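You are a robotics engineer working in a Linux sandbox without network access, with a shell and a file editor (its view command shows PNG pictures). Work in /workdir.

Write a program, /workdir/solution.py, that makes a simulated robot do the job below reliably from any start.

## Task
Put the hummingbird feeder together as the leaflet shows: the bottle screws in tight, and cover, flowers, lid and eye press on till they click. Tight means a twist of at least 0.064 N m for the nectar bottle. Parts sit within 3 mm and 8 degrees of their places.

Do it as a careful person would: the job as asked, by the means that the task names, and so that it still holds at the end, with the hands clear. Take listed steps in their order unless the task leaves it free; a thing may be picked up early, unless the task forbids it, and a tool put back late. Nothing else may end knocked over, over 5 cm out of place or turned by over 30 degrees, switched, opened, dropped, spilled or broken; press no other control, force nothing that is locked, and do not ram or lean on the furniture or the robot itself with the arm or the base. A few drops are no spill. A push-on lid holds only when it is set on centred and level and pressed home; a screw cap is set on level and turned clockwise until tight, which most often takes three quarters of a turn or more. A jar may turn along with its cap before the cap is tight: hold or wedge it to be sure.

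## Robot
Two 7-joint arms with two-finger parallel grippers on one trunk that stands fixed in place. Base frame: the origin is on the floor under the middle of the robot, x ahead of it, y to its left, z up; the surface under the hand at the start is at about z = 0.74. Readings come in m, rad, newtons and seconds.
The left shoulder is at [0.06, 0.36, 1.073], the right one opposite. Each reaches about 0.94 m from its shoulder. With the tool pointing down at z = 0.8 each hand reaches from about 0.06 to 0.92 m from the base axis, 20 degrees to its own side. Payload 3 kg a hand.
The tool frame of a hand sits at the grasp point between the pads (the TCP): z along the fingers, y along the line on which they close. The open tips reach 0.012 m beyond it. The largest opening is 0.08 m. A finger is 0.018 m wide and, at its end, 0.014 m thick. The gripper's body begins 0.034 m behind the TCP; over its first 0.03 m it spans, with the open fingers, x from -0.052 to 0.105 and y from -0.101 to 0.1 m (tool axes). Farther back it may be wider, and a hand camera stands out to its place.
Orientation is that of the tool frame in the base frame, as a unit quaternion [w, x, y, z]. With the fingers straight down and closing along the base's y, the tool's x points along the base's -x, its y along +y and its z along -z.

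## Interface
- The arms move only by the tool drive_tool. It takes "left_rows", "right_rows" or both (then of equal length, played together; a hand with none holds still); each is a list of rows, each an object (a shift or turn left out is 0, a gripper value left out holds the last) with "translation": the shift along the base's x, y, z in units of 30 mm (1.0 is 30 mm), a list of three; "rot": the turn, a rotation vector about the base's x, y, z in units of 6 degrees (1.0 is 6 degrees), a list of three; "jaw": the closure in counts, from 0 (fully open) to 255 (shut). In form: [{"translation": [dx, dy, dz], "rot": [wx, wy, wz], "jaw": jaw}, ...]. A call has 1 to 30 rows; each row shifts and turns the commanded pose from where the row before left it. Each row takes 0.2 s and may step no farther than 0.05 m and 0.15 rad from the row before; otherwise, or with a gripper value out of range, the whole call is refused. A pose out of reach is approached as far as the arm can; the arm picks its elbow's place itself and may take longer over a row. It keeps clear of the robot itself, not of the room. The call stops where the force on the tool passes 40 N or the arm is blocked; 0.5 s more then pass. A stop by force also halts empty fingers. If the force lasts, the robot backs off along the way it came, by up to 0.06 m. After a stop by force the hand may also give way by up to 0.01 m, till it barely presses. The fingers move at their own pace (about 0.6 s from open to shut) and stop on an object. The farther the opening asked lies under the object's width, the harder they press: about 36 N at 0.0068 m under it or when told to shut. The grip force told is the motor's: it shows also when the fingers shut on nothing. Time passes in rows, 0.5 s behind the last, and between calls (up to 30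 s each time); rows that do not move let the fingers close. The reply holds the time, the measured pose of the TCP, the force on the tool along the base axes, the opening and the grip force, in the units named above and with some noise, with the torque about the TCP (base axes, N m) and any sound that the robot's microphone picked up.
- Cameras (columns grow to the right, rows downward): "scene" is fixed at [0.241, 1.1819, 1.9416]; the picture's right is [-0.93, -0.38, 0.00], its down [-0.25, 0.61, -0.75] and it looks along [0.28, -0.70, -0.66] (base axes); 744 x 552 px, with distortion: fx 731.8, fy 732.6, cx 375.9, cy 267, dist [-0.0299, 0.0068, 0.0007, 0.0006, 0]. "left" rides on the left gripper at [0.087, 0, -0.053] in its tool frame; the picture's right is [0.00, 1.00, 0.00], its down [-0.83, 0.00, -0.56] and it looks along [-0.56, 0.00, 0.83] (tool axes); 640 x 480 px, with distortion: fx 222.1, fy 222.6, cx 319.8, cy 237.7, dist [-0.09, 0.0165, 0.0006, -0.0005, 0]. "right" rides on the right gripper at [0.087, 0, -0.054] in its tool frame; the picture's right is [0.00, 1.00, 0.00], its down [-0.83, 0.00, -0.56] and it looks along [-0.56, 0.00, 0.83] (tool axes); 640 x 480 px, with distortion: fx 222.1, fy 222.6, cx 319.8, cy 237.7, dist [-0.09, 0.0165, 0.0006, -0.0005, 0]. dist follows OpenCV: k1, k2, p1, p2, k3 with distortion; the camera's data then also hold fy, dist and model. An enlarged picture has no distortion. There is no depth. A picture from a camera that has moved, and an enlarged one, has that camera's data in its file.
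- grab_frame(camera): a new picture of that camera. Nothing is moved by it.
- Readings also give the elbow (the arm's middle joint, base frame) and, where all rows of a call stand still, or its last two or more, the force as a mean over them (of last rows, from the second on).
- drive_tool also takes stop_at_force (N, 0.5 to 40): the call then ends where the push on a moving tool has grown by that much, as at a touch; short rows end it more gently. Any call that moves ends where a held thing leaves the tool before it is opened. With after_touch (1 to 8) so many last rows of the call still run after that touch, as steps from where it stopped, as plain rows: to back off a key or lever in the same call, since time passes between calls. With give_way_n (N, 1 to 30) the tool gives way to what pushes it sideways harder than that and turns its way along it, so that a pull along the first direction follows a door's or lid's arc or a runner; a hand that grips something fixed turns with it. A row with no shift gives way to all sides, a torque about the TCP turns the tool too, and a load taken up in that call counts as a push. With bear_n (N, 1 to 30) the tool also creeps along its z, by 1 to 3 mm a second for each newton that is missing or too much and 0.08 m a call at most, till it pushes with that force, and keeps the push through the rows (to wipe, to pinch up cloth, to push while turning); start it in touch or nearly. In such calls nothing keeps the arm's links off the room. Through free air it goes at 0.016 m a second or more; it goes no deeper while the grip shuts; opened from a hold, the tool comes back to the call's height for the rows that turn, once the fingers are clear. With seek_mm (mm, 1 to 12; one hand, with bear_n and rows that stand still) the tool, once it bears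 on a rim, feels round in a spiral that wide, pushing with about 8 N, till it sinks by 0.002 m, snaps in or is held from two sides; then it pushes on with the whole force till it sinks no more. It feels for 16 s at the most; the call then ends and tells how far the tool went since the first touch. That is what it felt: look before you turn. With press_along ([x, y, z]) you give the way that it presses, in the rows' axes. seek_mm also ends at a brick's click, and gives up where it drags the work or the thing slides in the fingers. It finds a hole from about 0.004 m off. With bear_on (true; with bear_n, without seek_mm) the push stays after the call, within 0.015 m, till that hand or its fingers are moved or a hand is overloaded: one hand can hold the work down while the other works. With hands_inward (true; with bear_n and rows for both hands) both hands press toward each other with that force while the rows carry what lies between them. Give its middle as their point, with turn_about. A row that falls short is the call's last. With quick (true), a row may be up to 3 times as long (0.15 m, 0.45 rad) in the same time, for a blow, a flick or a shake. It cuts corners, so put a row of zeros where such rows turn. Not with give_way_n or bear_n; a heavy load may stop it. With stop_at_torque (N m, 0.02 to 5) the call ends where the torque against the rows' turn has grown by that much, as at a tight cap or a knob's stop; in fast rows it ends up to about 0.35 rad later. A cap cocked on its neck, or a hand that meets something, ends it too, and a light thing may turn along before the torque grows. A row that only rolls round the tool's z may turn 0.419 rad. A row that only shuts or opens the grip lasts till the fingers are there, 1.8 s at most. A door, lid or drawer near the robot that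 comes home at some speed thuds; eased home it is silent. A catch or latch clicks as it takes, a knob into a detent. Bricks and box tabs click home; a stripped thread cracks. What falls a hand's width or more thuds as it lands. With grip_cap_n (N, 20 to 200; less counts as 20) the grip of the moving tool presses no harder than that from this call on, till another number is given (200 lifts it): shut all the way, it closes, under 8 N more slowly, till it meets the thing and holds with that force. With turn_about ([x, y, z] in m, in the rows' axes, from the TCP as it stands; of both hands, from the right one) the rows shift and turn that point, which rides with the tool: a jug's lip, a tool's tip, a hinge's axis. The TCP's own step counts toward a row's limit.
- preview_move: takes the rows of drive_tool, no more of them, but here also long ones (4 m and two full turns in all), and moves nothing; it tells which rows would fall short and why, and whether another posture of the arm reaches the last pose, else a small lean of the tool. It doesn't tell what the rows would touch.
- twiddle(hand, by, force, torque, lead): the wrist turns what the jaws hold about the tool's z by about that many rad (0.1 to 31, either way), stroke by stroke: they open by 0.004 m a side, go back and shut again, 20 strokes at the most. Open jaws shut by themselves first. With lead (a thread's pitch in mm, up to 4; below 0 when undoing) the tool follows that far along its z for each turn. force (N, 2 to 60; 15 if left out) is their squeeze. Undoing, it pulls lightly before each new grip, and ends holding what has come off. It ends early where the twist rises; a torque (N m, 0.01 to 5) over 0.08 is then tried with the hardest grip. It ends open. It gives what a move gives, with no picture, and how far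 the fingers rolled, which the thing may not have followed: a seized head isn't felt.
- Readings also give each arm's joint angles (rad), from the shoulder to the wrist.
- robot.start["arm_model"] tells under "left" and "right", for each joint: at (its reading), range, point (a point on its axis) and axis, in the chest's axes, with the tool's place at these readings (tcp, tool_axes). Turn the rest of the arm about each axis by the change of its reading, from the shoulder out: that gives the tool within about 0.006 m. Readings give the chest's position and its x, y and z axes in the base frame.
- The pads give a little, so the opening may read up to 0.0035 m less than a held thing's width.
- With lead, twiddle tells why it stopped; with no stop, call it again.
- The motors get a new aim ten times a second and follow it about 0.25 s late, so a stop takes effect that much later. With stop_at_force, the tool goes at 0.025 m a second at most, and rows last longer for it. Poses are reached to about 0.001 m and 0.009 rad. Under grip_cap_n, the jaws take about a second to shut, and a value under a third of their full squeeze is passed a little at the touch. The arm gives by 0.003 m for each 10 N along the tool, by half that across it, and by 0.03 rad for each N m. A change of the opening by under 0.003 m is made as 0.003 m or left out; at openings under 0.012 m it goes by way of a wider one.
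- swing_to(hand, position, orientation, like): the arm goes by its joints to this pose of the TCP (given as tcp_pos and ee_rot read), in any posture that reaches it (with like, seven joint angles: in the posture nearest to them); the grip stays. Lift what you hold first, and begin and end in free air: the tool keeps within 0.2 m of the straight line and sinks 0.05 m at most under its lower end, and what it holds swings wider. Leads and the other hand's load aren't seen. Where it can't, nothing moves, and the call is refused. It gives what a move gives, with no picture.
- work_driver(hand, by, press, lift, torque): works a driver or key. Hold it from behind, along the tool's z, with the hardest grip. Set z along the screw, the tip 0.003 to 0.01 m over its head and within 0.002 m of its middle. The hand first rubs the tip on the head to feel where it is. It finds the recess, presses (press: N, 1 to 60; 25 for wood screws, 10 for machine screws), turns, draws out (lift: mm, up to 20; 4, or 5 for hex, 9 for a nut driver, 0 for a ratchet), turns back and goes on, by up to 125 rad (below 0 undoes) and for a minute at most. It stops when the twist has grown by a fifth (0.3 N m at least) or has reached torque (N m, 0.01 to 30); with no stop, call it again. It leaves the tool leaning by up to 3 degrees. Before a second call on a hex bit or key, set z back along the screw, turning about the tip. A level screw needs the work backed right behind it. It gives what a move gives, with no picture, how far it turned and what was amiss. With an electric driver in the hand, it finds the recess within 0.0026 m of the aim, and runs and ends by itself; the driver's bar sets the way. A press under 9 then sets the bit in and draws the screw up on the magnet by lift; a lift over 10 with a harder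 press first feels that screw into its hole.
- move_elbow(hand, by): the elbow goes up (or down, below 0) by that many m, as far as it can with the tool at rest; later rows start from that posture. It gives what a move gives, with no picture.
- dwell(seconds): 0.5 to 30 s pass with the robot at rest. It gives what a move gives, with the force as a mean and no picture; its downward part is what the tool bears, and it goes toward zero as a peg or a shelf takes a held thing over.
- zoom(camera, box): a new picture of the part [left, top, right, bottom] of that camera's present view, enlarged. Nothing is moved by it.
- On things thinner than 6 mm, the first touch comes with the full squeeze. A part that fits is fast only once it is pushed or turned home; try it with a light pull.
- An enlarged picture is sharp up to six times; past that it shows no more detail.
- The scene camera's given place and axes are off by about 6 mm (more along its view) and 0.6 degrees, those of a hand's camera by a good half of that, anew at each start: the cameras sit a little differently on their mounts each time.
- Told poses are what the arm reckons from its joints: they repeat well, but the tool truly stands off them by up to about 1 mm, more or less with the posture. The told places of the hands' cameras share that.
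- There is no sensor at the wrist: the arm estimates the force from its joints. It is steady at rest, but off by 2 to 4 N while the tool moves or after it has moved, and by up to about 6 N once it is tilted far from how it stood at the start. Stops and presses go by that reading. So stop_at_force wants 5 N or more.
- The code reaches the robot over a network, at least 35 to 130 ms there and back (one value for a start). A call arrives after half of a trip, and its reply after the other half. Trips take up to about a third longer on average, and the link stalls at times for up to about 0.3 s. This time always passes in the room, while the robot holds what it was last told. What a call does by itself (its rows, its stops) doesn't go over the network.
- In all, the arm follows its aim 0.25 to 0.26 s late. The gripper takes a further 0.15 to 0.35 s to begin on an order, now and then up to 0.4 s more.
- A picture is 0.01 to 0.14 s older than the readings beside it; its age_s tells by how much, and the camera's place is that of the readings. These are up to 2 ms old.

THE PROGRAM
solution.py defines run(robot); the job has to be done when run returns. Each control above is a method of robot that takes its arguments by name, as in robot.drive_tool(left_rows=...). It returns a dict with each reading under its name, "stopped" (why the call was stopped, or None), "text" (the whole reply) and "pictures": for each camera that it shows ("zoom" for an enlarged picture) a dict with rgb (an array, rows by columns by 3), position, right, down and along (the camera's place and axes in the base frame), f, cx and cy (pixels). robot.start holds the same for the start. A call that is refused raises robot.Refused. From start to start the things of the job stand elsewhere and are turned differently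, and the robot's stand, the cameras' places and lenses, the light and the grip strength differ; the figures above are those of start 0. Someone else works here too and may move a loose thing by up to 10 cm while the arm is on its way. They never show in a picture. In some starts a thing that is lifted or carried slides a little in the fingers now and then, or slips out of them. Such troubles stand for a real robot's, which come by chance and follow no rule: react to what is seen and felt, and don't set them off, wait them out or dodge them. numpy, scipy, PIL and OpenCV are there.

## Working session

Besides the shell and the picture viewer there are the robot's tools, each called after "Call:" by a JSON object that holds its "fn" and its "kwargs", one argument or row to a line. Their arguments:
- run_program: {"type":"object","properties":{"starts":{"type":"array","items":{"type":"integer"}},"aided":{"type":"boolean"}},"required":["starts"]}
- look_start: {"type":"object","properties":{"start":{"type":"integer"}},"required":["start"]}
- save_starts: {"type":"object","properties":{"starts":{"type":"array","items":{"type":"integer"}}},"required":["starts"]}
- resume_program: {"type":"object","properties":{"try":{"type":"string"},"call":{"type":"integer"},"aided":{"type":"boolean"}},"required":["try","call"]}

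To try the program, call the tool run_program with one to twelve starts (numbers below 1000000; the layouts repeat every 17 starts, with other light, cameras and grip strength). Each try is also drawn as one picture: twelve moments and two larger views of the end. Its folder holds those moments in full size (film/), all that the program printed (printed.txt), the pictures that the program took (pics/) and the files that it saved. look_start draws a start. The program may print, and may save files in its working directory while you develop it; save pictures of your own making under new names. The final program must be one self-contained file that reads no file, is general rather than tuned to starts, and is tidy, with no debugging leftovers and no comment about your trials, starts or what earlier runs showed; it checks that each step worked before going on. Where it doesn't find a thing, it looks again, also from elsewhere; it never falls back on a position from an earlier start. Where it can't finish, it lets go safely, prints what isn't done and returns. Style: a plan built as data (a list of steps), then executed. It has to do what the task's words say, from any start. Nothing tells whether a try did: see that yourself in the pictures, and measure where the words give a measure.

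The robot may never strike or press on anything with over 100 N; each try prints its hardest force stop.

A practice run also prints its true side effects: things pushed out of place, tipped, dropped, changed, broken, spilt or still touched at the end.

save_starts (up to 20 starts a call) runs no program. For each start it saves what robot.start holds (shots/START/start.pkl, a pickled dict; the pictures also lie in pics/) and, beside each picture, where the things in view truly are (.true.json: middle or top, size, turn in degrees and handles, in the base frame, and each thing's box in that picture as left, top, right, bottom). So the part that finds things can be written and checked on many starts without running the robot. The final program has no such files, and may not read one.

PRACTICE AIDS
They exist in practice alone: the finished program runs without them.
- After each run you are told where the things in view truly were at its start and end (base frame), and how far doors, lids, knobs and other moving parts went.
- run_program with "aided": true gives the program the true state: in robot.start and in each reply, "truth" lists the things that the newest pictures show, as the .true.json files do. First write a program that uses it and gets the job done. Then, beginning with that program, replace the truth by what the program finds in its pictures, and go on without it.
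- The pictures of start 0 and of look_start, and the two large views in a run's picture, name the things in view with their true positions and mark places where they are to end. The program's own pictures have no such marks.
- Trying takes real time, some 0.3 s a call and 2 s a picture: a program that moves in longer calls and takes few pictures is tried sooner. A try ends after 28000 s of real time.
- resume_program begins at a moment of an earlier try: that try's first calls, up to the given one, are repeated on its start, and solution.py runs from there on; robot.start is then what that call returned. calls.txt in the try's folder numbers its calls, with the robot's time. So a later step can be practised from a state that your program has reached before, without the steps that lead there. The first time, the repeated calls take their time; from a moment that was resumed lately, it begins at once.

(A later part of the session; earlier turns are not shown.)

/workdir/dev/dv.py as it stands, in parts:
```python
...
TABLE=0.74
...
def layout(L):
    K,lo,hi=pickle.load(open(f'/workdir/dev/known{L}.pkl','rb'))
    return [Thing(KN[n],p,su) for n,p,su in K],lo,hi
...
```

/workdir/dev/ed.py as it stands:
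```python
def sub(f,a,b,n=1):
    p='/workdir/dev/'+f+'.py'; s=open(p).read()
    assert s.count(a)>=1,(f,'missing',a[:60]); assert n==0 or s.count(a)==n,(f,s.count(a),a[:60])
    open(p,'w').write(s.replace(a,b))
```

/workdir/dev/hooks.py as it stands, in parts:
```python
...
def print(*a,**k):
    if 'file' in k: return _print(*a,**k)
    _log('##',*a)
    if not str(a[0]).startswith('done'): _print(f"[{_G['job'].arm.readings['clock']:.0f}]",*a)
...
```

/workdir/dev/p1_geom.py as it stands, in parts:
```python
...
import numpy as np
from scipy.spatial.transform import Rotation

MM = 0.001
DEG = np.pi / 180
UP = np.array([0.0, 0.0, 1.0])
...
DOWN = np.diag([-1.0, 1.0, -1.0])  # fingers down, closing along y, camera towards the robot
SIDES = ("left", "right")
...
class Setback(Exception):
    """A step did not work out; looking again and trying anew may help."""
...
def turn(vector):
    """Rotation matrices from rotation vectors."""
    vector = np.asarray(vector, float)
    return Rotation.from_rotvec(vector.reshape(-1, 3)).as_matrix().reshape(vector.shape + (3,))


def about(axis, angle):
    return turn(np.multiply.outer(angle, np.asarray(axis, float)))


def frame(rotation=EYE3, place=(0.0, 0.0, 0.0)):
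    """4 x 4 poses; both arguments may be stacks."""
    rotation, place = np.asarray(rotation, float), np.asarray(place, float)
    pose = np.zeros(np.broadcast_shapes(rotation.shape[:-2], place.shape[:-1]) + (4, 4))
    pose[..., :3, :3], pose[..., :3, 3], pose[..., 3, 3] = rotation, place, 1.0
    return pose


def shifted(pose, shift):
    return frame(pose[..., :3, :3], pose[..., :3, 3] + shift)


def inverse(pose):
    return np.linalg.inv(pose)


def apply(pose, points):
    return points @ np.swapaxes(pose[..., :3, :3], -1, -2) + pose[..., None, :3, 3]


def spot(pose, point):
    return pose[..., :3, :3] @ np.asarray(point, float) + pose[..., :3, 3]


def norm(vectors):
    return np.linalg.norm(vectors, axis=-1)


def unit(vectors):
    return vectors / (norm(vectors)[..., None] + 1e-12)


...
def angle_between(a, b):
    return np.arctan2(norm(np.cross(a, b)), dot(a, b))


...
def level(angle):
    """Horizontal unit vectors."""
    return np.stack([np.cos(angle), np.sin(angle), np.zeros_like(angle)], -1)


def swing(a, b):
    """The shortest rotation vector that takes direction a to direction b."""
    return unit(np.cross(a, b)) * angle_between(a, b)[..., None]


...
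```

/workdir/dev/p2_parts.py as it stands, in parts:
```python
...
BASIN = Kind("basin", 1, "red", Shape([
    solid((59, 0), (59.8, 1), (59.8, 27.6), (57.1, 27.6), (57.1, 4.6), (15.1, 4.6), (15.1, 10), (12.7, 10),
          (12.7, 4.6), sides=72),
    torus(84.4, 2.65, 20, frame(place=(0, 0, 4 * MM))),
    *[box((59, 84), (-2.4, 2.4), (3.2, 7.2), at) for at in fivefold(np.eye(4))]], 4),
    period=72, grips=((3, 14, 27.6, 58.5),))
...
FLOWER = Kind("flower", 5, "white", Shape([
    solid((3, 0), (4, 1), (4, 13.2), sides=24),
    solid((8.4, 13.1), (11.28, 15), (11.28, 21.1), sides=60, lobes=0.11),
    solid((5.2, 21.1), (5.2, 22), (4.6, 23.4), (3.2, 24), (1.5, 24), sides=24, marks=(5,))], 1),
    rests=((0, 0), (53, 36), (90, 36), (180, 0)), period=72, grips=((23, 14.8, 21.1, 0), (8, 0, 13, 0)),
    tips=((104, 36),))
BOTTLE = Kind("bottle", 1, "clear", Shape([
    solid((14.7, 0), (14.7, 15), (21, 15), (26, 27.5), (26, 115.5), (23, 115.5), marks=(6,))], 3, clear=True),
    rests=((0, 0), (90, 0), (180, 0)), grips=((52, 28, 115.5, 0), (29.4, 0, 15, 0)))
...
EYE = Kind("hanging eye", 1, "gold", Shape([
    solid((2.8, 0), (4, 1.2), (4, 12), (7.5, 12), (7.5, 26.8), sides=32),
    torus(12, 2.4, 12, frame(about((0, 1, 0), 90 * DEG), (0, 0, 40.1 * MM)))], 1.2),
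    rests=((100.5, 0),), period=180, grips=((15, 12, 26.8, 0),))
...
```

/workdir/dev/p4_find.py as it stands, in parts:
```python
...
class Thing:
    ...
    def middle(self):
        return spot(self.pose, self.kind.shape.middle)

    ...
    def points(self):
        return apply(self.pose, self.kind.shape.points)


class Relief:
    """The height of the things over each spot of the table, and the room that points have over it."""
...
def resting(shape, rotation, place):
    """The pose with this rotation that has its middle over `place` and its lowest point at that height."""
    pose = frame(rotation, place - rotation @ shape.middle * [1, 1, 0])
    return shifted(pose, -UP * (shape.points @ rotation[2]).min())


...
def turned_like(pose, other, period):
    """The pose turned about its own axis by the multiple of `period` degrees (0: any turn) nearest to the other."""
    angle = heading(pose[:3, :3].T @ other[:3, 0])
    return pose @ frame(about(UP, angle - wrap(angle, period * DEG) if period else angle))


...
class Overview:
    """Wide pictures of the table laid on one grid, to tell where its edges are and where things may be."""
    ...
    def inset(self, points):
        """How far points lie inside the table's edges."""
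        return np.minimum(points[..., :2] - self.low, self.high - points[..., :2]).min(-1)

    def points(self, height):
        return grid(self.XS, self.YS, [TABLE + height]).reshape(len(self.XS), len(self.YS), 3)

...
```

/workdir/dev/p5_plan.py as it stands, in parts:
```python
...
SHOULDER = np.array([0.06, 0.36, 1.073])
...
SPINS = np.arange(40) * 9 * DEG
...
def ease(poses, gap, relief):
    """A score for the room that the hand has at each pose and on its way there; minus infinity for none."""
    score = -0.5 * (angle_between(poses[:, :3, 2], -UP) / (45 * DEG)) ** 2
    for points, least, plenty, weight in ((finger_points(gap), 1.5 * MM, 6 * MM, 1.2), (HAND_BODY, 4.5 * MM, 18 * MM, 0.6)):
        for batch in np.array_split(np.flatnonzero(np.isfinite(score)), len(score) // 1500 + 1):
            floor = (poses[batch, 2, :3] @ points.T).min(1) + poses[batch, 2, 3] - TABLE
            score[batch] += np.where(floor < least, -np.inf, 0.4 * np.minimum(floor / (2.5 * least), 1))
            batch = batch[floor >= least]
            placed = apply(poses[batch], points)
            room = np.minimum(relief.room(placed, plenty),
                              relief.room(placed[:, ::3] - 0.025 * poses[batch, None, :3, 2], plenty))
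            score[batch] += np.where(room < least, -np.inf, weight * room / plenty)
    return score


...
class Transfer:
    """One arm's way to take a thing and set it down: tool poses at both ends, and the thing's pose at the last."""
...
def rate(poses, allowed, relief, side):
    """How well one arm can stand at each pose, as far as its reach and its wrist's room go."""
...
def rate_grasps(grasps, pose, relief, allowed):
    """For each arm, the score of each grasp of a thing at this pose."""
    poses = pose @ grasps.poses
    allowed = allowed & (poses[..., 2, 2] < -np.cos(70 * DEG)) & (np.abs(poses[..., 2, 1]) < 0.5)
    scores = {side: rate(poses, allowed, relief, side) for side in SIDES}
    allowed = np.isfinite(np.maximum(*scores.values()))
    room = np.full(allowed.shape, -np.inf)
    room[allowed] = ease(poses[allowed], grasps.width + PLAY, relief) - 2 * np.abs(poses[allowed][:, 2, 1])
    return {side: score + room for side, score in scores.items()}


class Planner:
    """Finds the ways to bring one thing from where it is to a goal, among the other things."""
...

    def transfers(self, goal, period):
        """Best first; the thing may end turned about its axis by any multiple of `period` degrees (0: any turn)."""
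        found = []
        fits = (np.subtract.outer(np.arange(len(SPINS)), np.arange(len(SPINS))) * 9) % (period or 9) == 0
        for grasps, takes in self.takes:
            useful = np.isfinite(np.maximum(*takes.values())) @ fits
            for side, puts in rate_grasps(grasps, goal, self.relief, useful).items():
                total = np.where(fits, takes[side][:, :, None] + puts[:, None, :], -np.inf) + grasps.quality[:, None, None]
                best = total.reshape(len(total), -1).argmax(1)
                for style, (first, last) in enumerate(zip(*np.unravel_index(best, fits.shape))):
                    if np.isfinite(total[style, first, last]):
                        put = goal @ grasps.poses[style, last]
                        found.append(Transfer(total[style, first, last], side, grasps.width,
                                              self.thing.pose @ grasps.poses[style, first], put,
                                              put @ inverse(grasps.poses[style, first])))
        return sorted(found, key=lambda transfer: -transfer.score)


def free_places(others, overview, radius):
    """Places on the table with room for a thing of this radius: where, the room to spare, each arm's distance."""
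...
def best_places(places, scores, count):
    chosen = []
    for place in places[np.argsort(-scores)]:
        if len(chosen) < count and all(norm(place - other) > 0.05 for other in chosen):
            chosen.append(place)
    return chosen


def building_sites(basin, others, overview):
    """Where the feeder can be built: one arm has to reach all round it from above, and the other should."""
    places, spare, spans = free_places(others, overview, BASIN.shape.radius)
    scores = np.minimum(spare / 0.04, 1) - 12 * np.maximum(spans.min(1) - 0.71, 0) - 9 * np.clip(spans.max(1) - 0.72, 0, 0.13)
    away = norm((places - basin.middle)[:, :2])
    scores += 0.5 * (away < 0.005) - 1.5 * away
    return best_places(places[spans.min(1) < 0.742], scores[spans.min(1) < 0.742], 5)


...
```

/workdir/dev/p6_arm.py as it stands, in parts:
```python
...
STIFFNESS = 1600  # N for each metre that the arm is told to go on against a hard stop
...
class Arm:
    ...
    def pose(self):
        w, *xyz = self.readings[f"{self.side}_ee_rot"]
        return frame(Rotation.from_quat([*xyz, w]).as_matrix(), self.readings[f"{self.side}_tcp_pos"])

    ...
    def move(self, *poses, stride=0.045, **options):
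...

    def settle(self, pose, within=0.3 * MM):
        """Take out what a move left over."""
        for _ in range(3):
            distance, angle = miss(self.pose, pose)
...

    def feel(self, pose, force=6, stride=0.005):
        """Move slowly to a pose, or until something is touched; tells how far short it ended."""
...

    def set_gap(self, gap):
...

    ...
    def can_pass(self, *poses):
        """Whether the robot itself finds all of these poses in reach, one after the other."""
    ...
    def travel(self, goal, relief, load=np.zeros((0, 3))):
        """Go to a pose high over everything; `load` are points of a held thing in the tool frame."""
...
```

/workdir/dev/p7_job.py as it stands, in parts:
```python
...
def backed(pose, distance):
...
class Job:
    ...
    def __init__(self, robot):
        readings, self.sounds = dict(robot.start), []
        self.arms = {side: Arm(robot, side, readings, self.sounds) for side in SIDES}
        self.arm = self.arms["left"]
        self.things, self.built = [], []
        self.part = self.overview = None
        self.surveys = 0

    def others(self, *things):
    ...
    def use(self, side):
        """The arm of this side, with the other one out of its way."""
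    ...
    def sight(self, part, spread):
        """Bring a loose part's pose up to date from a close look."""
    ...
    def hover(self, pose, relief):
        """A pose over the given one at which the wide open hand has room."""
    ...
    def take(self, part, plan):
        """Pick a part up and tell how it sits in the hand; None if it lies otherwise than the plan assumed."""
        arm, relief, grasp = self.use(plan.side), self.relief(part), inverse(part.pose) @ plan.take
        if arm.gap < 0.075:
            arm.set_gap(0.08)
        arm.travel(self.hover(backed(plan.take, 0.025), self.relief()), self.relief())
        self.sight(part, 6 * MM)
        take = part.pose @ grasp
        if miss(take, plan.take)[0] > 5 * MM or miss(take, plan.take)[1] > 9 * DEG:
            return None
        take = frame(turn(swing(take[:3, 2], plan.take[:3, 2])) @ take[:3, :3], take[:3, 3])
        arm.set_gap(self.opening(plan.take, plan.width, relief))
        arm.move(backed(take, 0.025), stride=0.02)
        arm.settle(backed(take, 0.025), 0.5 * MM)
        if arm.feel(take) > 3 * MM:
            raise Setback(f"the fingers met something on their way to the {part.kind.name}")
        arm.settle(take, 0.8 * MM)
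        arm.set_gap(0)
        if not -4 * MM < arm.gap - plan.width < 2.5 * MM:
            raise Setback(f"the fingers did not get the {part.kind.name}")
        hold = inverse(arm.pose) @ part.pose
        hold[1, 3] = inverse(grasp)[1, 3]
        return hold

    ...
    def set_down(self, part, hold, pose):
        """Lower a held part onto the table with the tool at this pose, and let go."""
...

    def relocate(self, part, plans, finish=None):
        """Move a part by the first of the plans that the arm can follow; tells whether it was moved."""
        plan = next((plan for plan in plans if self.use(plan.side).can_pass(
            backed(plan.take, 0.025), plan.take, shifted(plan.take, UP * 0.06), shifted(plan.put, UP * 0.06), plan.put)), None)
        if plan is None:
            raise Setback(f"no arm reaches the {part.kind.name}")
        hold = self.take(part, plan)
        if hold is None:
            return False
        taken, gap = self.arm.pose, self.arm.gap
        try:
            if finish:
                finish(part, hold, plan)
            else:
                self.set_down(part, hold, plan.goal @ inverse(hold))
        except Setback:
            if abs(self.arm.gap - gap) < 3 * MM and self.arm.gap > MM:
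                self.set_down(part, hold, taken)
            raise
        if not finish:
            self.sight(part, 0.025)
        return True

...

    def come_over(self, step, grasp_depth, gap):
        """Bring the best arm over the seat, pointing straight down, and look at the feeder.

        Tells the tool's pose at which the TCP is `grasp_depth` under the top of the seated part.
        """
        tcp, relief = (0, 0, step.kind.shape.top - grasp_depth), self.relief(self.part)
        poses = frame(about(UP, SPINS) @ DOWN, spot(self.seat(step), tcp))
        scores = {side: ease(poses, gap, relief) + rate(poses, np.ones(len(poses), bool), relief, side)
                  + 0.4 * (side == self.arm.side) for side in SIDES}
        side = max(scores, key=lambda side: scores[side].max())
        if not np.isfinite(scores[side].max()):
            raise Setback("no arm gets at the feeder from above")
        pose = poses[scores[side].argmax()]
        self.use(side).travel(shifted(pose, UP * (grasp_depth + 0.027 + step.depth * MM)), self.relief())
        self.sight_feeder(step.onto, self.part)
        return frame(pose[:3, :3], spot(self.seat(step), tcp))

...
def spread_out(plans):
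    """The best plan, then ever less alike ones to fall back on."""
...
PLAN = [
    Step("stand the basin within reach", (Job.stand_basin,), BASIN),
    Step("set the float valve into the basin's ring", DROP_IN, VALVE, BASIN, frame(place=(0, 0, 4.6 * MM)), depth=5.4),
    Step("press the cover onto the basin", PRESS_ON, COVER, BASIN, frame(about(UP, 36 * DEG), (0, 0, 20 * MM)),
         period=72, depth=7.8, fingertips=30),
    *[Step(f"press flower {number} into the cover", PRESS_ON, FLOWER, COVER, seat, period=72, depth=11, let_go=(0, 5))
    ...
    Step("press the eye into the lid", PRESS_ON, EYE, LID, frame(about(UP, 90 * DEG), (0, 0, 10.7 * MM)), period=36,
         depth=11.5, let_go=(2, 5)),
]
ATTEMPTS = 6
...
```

```bash
cd /workdir/dev; python - <<'E'
from ed import sub
sub('p5_plan',"(poses[..., 2, 2] < -np.cos(70 * DEG))","(poses[..., 2, 2] < -np.cos(92 * DEG))")
sub('p5_plan',"""    score = -0.5 * (angle_between(poses[:, :3, 2], -UP) / (45 * DEG)) ** 2
""","""    score = -0.5 * (angle_between(poses[:, :3, 2], -UP) / (45 * DEG)) ** 2 + 0.2 * poses[:, 2, 0]
""")
sub('p5_plan',"""    def transfers(self, goal, period):""","""    def can_take(self):
        return any(np.isfinite(scores).any() for _, takes in self.takes for scores in takes.values())

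    def transfers(self, goal, period):""")
s=open('p5_plan.py').read(); a=s.index("def building_sites")
s=s[:a]+'''def gaps(places, radius, thing):
    """How far a thing stays from circles round these places, as seen from above."""
    return KDTree(thing.points[:, :2]).query(places[..., :2])[0] - radius


def riders(thing, others):
    """The loose things that lie on this one."""
    def overlap(upper, lower):
        skin = apply(lower.pose, lower.kind.shape.skin)
        return (Relief([upper]).height(skin) > skin[:, 2] + 2 * MM).sum()

    return [other for other in others if other.kind.grips and gaps(thing.middle, thing.kind.shape.radius, other) < 0
            and overlap(other, thing) > max(overlap(thing, other), 20)]


def building_sites(basin, others, overview):
    """Where the feeder can be built: in reach of the arms from above, and with few loose things in the way."""
    radius = BASIN.shape.radius
    places, spare, spans = free_places([thing for thing in others if not thing.kind.grips], overview, radius)
    away = norm((places - basin.middle)[:, :2])
    scores = (0.6 * np.minimum(spare / 0.03, 1) + 0.5 * (away < 0.005) - 1.5 * away
              - 25 * np.maximum(spans.min(1) - 0.7, 0) - 9 * np.clip(spans.max(1) - 0.72, 0, 0.13))
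    for thing in others:
        if thing.kind.grips:
            gap, wanted = gaps(places, radius, thing), 0.06 if thing.kind in (BOTTLE, EYE) else 0.025
            scores -= 0.5 * (gap < 6 * MM) + 0.4 * np.clip(1 - gap / wanted, 0, 1)
    return best_places(places[spans.min(1) < 0.742], scores[spans.min(1) < 0.742], 5)


def detours(planner, others, overview, leads_on=lambda planner: True):
    """Transfers to a free place that `leads_on`, or else to one where the thing lies more nearly upright."""
    thing, kind = planner.thing, planner.thing.kind
    places, spare, spans = free_places(others, overview, kind.shape.radius)
    scores = np.minimum(spare / 0.08, 1) - 10 * np.maximum(spans.max(1) - 0.7, 0) - 0.5 * norm(places - thing.middle)
    righting = []
    for tilt, spin in sorted(kind.rests + kind.tips, key=lambda rest: (rest[0] > 0) == (kind is FLOWER)):
        if tilt * DEG > thing.tilt + 10 * DEG or not planner.can_take():
            continue
        for place in best_places(places, scores, 3):
            found = []
            for yaw in np.arange(0, 360 if tilt % 180 else 1, 45):
                rotation = about(UP, yaw * DEG) @ about((0, 1, 0), tilt * DEG) @ about(UP, spin * DEG)
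                found += planner.transfers(resting(kind.shape, rotation, place), 0)[:1]
            for transfer in sorted(found, key=lambda transfer: -transfer.score)[:3]:
                if (tilt, spin) in kind.rests and leads_on(Planner(Thing(kind, transfer.goal), planner.relief)):
                    yield transfer
                elif tilt * DEG < thing.tilt - 20 * DEG:
                    righting.append(transfer)
    yield from sorted(righting, key=lambda transfer: -transfer.score)


def drags(thing, relief, overview):
    """Ways to slide a thing into the open with the shut fingertips on its top, best first."""
    skin = apply(thing.pose, thing.kind.shape.skin)
    top = np.array([*thing.middle[:2], skin[norm((skin - thing.middle)[:, :2]) < 0.3 * thing.kind.shape.radius, 2].max()])
    if thing.kind is EYE:
        top = spot(thing.pose, UP * 20 * MM) + UP * 7.5 * MM
    starts = np.concatenate([
        frame(about(UP, SPINS) @ about((0, 1, 0), tilt * DEG) @ DOWN, top) @ frame(place=(edge * MM, 0, -12 * MM))
        for tilt, edge in ((0, 0), (0, 6), (0, -6), (20, 9), (-20, -9), (40, 9), (-40, -9))])
    skin, found = skin[::len(skin) // 400], []
    for distance, angle in itertools.product((0.035, 0.07), SPINS[::2]):
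        shift = distance * level(angle)
        way = skin + np.linspace(0, shift, 8)[:, None]
        rubs = (relief.height(way) > way[..., 2]).sum(1)
        if rubs.max() > rubs[0] or rubs[-1] or overview.inset(way[-1]).min() < 0.015:
            continue
        room = np.mean([relief.room(way[-1], most) / most for most in (9 * MM, 27 * MM)])
        far = min(norm((top + shift - SHOULDER * [1, sign, 1])[:2]) for sign in (1, -1))
        poses = shifted(starts, np.linspace(0, shift, 3)[:, None])
        for side in SIDES:
            scores = rate(poses, np.ones(poses.shape[:2], bool), relief, side).min(0)
            fine = np.isfinite(scores)
            scores[fine] += ease(poses[:, fine].reshape(-1, 4, 4), 0, relief).reshape(3, -1).min(0)
            if np.isfinite(scores.max()):
                found.append(Transfer(scores.max() + 2 * room - 20 * max(far - 0.72, 0), side, 0.0,
                                      *poses[::2, scores.argmax()], shifted(thing.pose, shift)))
    return sorted(found, key=lambda transfer: -transfer.score)
'''
open('p5_plan.py','w').write(s)
sub('p1_geom',"from scipy.spatial.transform","from scipy.spatial import KDTree\nfrom scipy.spatial.transform")
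s=open('p7_job.py').read()
a=s.index("    def relocate"); b=s.index("    def come_over")
s=s[:a]+'''    def passable(self, part, plans, lift):
        """The first of the plans that its arm can follow."""
        for plan in plans:
            if self.use(plan.side).can_pass(backed(plan.take, 0.025), plan.take, shifted(plan.take, UP * lift),
                                            shifted(plan.put, UP * lift), plan.put):
                return plan
        self.misses += 2
        raise Setback(f"no arm reaches the {part.kind.name}")

    def relocate(self, part, plans, finish=None):
        """Move a part by one of the plans: to a place on the table, or else as `finish` does it."""
        plan = self.passable(part, plans, 0.06)
        hold = self.take(part, plan)
        if hold is None:
            return
        taken, gap = self.arm.pose, self.arm.gap
        try:
            if finish:
                return finish(part, hold, plan)
            self.set_down(part, hold, plan.goal @ inverse(hold))
        except Setback:
            if abs(self.arm.gap - gap) < 3 * MM and self.arm.gap > MM:
                self.set_down(part, hold, taken)
            raise
        self.sight(part, 0.025)

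    def clear_away(self, things, reserved=()):
        """Move one of these things to a free place; tells whether any of them could be taken."""
        for thing in things:
            plans = detours(Planner(thing, self.relief(thing)), [*self.others(thing), *reserved], self.overview)
            for first in plans:
                self.relocate(thing, itertools.chain([first], plans))
                return True
        return False

    def drag(self, part):
        """Slide a part that the fingers cannot take to where they can."""
        relief = self.relief(part)
        plans = drags(part, relief, self.overview)[:12]
        plans.sort(key=lambda plan: not Planner(Thing(part.kind, plan.goal), relief).can_take())
        plan, arm, before = self.passable(part, plans, 0.0), self.arm, part.middle
        arm.travel(self.hover(backed(plan.take, 0.025), self.relief()), self.relief())
        self.sight(part, 6 * MM)
        start = shifted(plan.take, (part.middle - before) * [1, 1, 0])
        arm.set_gap(0)
        arm.move(shifted(start, UP * 0.012), stride=0.02)
        arm.settle(shifted(start, UP * 0.012), 0.5 * MM)
        arm.feel(shifted(start, -UP * 3 * MM), stride=0.003)
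        arm.move(shifted(arm.pose, -UP * 4 / STIFFNESS))
        shift = plan.put[:3, 3] - plan.take[:3, 3]
        arm.move(shifted(arm.pose, shift), stride=0.005, stop_at_force=15)
        part.pose = shifted(part.pose, (arm.pose - start)[:3, 3] * [1, 1, 0])
        arm.move(self.hover(shifted(arm.pose, UP * 0.015), self.relief()), stride=0.015)
        self.sight(part, 0.03)

    def make_room(self, part):
        """Give the hand room at a part: take a neighbour away, or else drag the part out."""
        near = [thing for thing in self.loose() if thing is not part and gaps(part.middle, 0.06, thing) < 0]
        if self.misses or not self.clear_away(thing for thing in near if Planner(part, self.relief(part, thing)).can_take()):
            self.drag(part)
        self.misses = 0

    # ---- the actions of the plan

    def stand_basin(self, step):
        """Get the basin to a clear place at which the arms can work on it."""
        for _ in range(12):
            if not self.loose(BASIN):
                raise Setback("the basin is not to be seen")
            basin = self.loose(BASIN)[0]
            if not self.advance_basin(basin):
                self.built = [basin]
                return
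        raise Setback("the basin could not be brought to a clear place")

    def advance_basin(self, basin):
        """Make one move that brings the basin to a good site or clears that; tells whether there was one to make."""
        planner, loose = Planner(basin, self.relief(basin)), [thing for thing in self.loose() if thing is not basin]
        for site in building_sites(basin, self.others(basin), self.overview):
            there = norm((site - basin.middle)[:2]) < 0.008
            ghost = basin if there else Thing(BASIN, frame(basin.pose[:3, :3], site))
            in_way = [thing for thing in loose if gaps(ghost.middle, BASIN.shape.radius, thing) < 4 * MM]
            if self.clear_away(riders(basin, loose) + in_way, [ghost]):
                return True
            plans = [] if there or in_way else planner.transfers(ghost.pose, 0)
            if plans:
                self.relocate(basin, spread_out(plans))
            if plans or there:
                return not there
        raise Setback("there is no place for the basin")

    def bring(self, step):
        """Get a part of the step's kind into its seat, by way of other places if need be."""
        for _ in range(12):
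            seat = self.seat(step)
            parts = sorted(self.loose(step.kind), key=lambda part: norm(part.middle - seat[:3, 3]))
            if not parts:
                raise Setback(f"no {step.kind.name} is to be seen")
            self.part = parts[0]
            if norm((self.part.pose[:3, 3] - seat[:3, 3])[:2]) < 3 * MM and self.part.tilt < 12 * DEG:
                return
            self.advance(step, parts)
        raise Setback(f"the {step.kind.name} could not be brought to its seat")

    def advance(self, step, parts):
        """Make one move that brings one of the parts into its seat or nearer to that."""
        goals = {height * MM: shifted(self.seat(step), UP * height * MM) for height in step.let_go}
        parts = [part for part in parts if not riders(part, self.others(part, *self.built))] or parts
        if self.clear_away(riders(parts[0], self.others(parts[0], *self.built))):
            return
        planners = [Planner(part, self.relief(part)) for part in parts if self.misses < 2]
        for (height, goal), planner in itertools.product(goals.items(), planners):
            plans = planner.transfers(goal, step.period)
            if plans:
                return self.relocate(planner.thing, spread_out(plans),
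                                     functools.partial(self.insert, step=step, height=height))
        for planner in planners:
            plans = detours(planner, self.others(planner.thing), self.overview,
                            lambda onward: onward.transfers(goals[max(goals)], step.period))
            for first in plans:
                return self.relocate(planner.thing, itertools.chain([first], plans))
        self.make_room(parts[0])

'''+s[b:]
s=s.replace("""        self.surveys = 0
""","""        self.surveys = self.misses = 0
""")
s=s.replace("""        if arm.feel(take) > 3 * MM:
            raise""","""        self.misses += 1
        if arm.feel(take) > 3 * MM:
            raise""").replace("""        hold = inverse(arm.pose) @ part.pose
        hold[1, 3]""","""        self.misses = 0
        hold = inverse(arm.pose) @ part.pose
        hold[1, 3]""")
s=s.replace("let_go=(2, 5)),\n]","let_go=(2, 5, 8)),\n]")
open('p7_job.py','w').write(s)
E
cat > g5.py <<'E'
exec(open('/workdir/dev/dv.py').read())
for f in ('p6_arm','p7_job'): exec(compile(open(f+'.py').read(),f+'.py','exec'))
class OV: inset=Overview.inset
class Sim(Job):
    def __init__(s,K,lo,hi):
        s.things,s.built,s.misses,s.out=K,[],0,[]; s.overview=OV(); s.overview.low,s.overview.high=lo,hi
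    def show(s,part,tr,tag):
        t=[np.degrees(angle_between(p[:3,2],-UP))*(1 if p[2,0]>0 else -1) for p in (tr.take,tr.put)]
        easy=tag=='' and tr.score>7.8 and max(map(abs,t))<30
        s.out.append(part.kind.name.split()[-1][:2]+tag+('' if easy else f"{tr.side[0]}{tr.score:.1f}({t[0]:.0f},{t[1]:.0f})"))
    def relocate(s,part,plans,finish=None):
        tr=next(iter(plans)); part.pose=tr.goal
        s.show(part,tr,(f"^{finish.keywords['height']*1000:.0f}" if part.kind is EYE else '') if finish else f'>{np.degrees(part.tilt):.0f}'+(f'@{part.middle[0]:.2f},{part.middle[1]:.2f}' if part.kind is BASIN else ''))
        if abs(np.degrees(part.tilt)-104)<2 and part.kind is FLOWER: part.pose=resting(part.kind.shape,turn(unit(swing(part.pose[:3,2],UP))*14*DEG)@part.pose[:3,:3],np.array([*part.middle[:2],TABLE]))
    def drag(s,part):
        relief=s.relief(part); plans=drags(part,relief,s.overview)[:12]
        plans.sort(key=lambda plan: not Planner(Thing(part.kind, plan.goal), relief).can_take())
        if not plans: raise Setback('no drag')
        s.show(part,plans[0],'DRAG'); part.pose=plans[0].goal
def sim(K,lo,hi,name):
    t0=time.time(); j=Sim(K,lo,hi)
    try:
        for st in PLAN:
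            st.actions[0](j,st)
            if st.onto: j.part.pose=turned_like(j.seat(st),j.part.pose,st.period); j.built.append(j.part)
    except Setback as e: j.out.append('FAIL '+st.title+': '+str(e))
    print(name,' '.join(j.out),f'{time.time()-t0:.0f}s',flush=True); return j
if __name__=='__main__':
    for L in [int(a) for a in sys.argv[1:]]: sim(*layout(L),f'L{L}')
E
(OMP_NUM_THREADS=1 python g5.py 0 1 2 3 4 5 6 7 8 > /tmp/o1 2>&1 & OMP_NUM_THREADS=1 python g5.py 9 10 11 12 13 14 15 16 > /tmp/o2 2>&1; wait); cat /tmp/o1 /tmp/o2 | tail -n 40
```

```text
L0 ba>0@0.59,0.13r9.5(9,9) va co fl fl flr6.5(36,36) fl flr5.3(-13,81) bor8.1(27,-63) li eyDRAGr6.0(-0,-0) ey^5r6.0(-20,81) 18s
L1 bo>90r9.1(18,18) ba>0@0.70,0.08r9.5(9,9) va co fl fl fl fl flr7.3(33,-18) bor8.1(27,-63) li ey^5r6.5(-19,81) 15s
L2 ba>0@0.59,0.17r9.5(9,9) va co fl fl flr6.3(36,36) fl flr5.5(36,36) bor8.5(45,-45) li ey^8r6.3(37,-63) 12s
L3 ba>0@0.68,-0.03r9.5(9,9) va co fl fl fl fl fl bor6.7(45,-45) li ey^5l5.8(-19,81) 16s
L4 ba>0@0.58,0.14l9.6(9,9) va co fl fl fll7.7(18,18) fl fl bo>90l8.5(-18,-0) bor7.7(-20,72) li ey^5r5.9(19,-81) 16s
L5 ba>0@0.68,0.15l9.5(0,0) va co fl fl fl fl fl>104l8.2(54,-22) fl>53r8.7(-0,37) fll7.5(35,-18) bor8.0(-18,72) li ey>101r9.3(8,7) ey^8l6.4(38,-63) 20s
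L6 ba>0@0.59,0.22l9.4(9,9) va co fl fl fl fl flr7.7(18,18) bor7.9(-18,72) li ey^5r5.9(19,-81) 16s
L7 va co fl fl fll5.5(36,36) fl fll6.7(-19,36) bol7.9(27,-63) li ey>101l8.7(16,16) ey^8r6.1(38,-63) 13s
L8 ba>0@0.68,0.06r9.4(18,18) va co fl fl fl fl fl>104r8.3(-27,49) fl>53r8.5(9,46) fll7.1(26,-27) bor8.5(45,-45) li ey^8r5.3(-14,90) 21s
L9 ba>0@0.73,0.43l9.3(18,18) va co fl fl fl fl fl>0r9.2(9,9) fl bol7.9(28,-63) li ey>101l9.1(-7,-7) ey^8l6.4(29,-72) 24s
L10 ba>0@0.68,0.04r9.5(9,9) va co fl fl fl fl fl bor5.2(-20,81) li ey^5r4.8(-19,81) 15s
L11 ba>0@0.67,-0.02r9.5(9,9) va co fl fl flr7.8(-18,-18) fl fl>104r7.8(54,-22) fll5.1(-20,72) bo>90r7.5(18,-0) bol8.5(-27,63) li ey>101r9.4(2,1) ey^8r6.1(29,-72) 20s
L12 ba>0@0.66,-0.30l8.0(45,45) va>0l9.5(9,9) va co fl fl fl fl fl>104r7.8(-27,49) fl>53r8.9(-0,37) flr7.4(35,-18) bor8.1(36,-54) lil7.9(36,36) ey^5l5.1(-19,81) 24s
L13 va co fl fl fl fl flr6.7(36,36) bo>90l6.9(-27,-0) bor8.5(54,-36) li ey^5r4.7(20,-81) 16s
L14 ba>0@0.65,-0.02r9.5(9,9) va co fl fl fl fl fl bor8.1(36,-54) li ey^8r5.8(28,-72) 15s
L15 va co fl fll7.1(27,27) fl fl fl bor8.1(-18,72) li ey^8r4.3(-19,81) 14s
L16 var7.4(27,27) co fl fl fl fll7.3(-9,45) fl bo>90l9.1(18,18) bol8.4(-27,63) li ey>101r9.2(-0,1) ey^8r6.3(38,-63) 14s
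```

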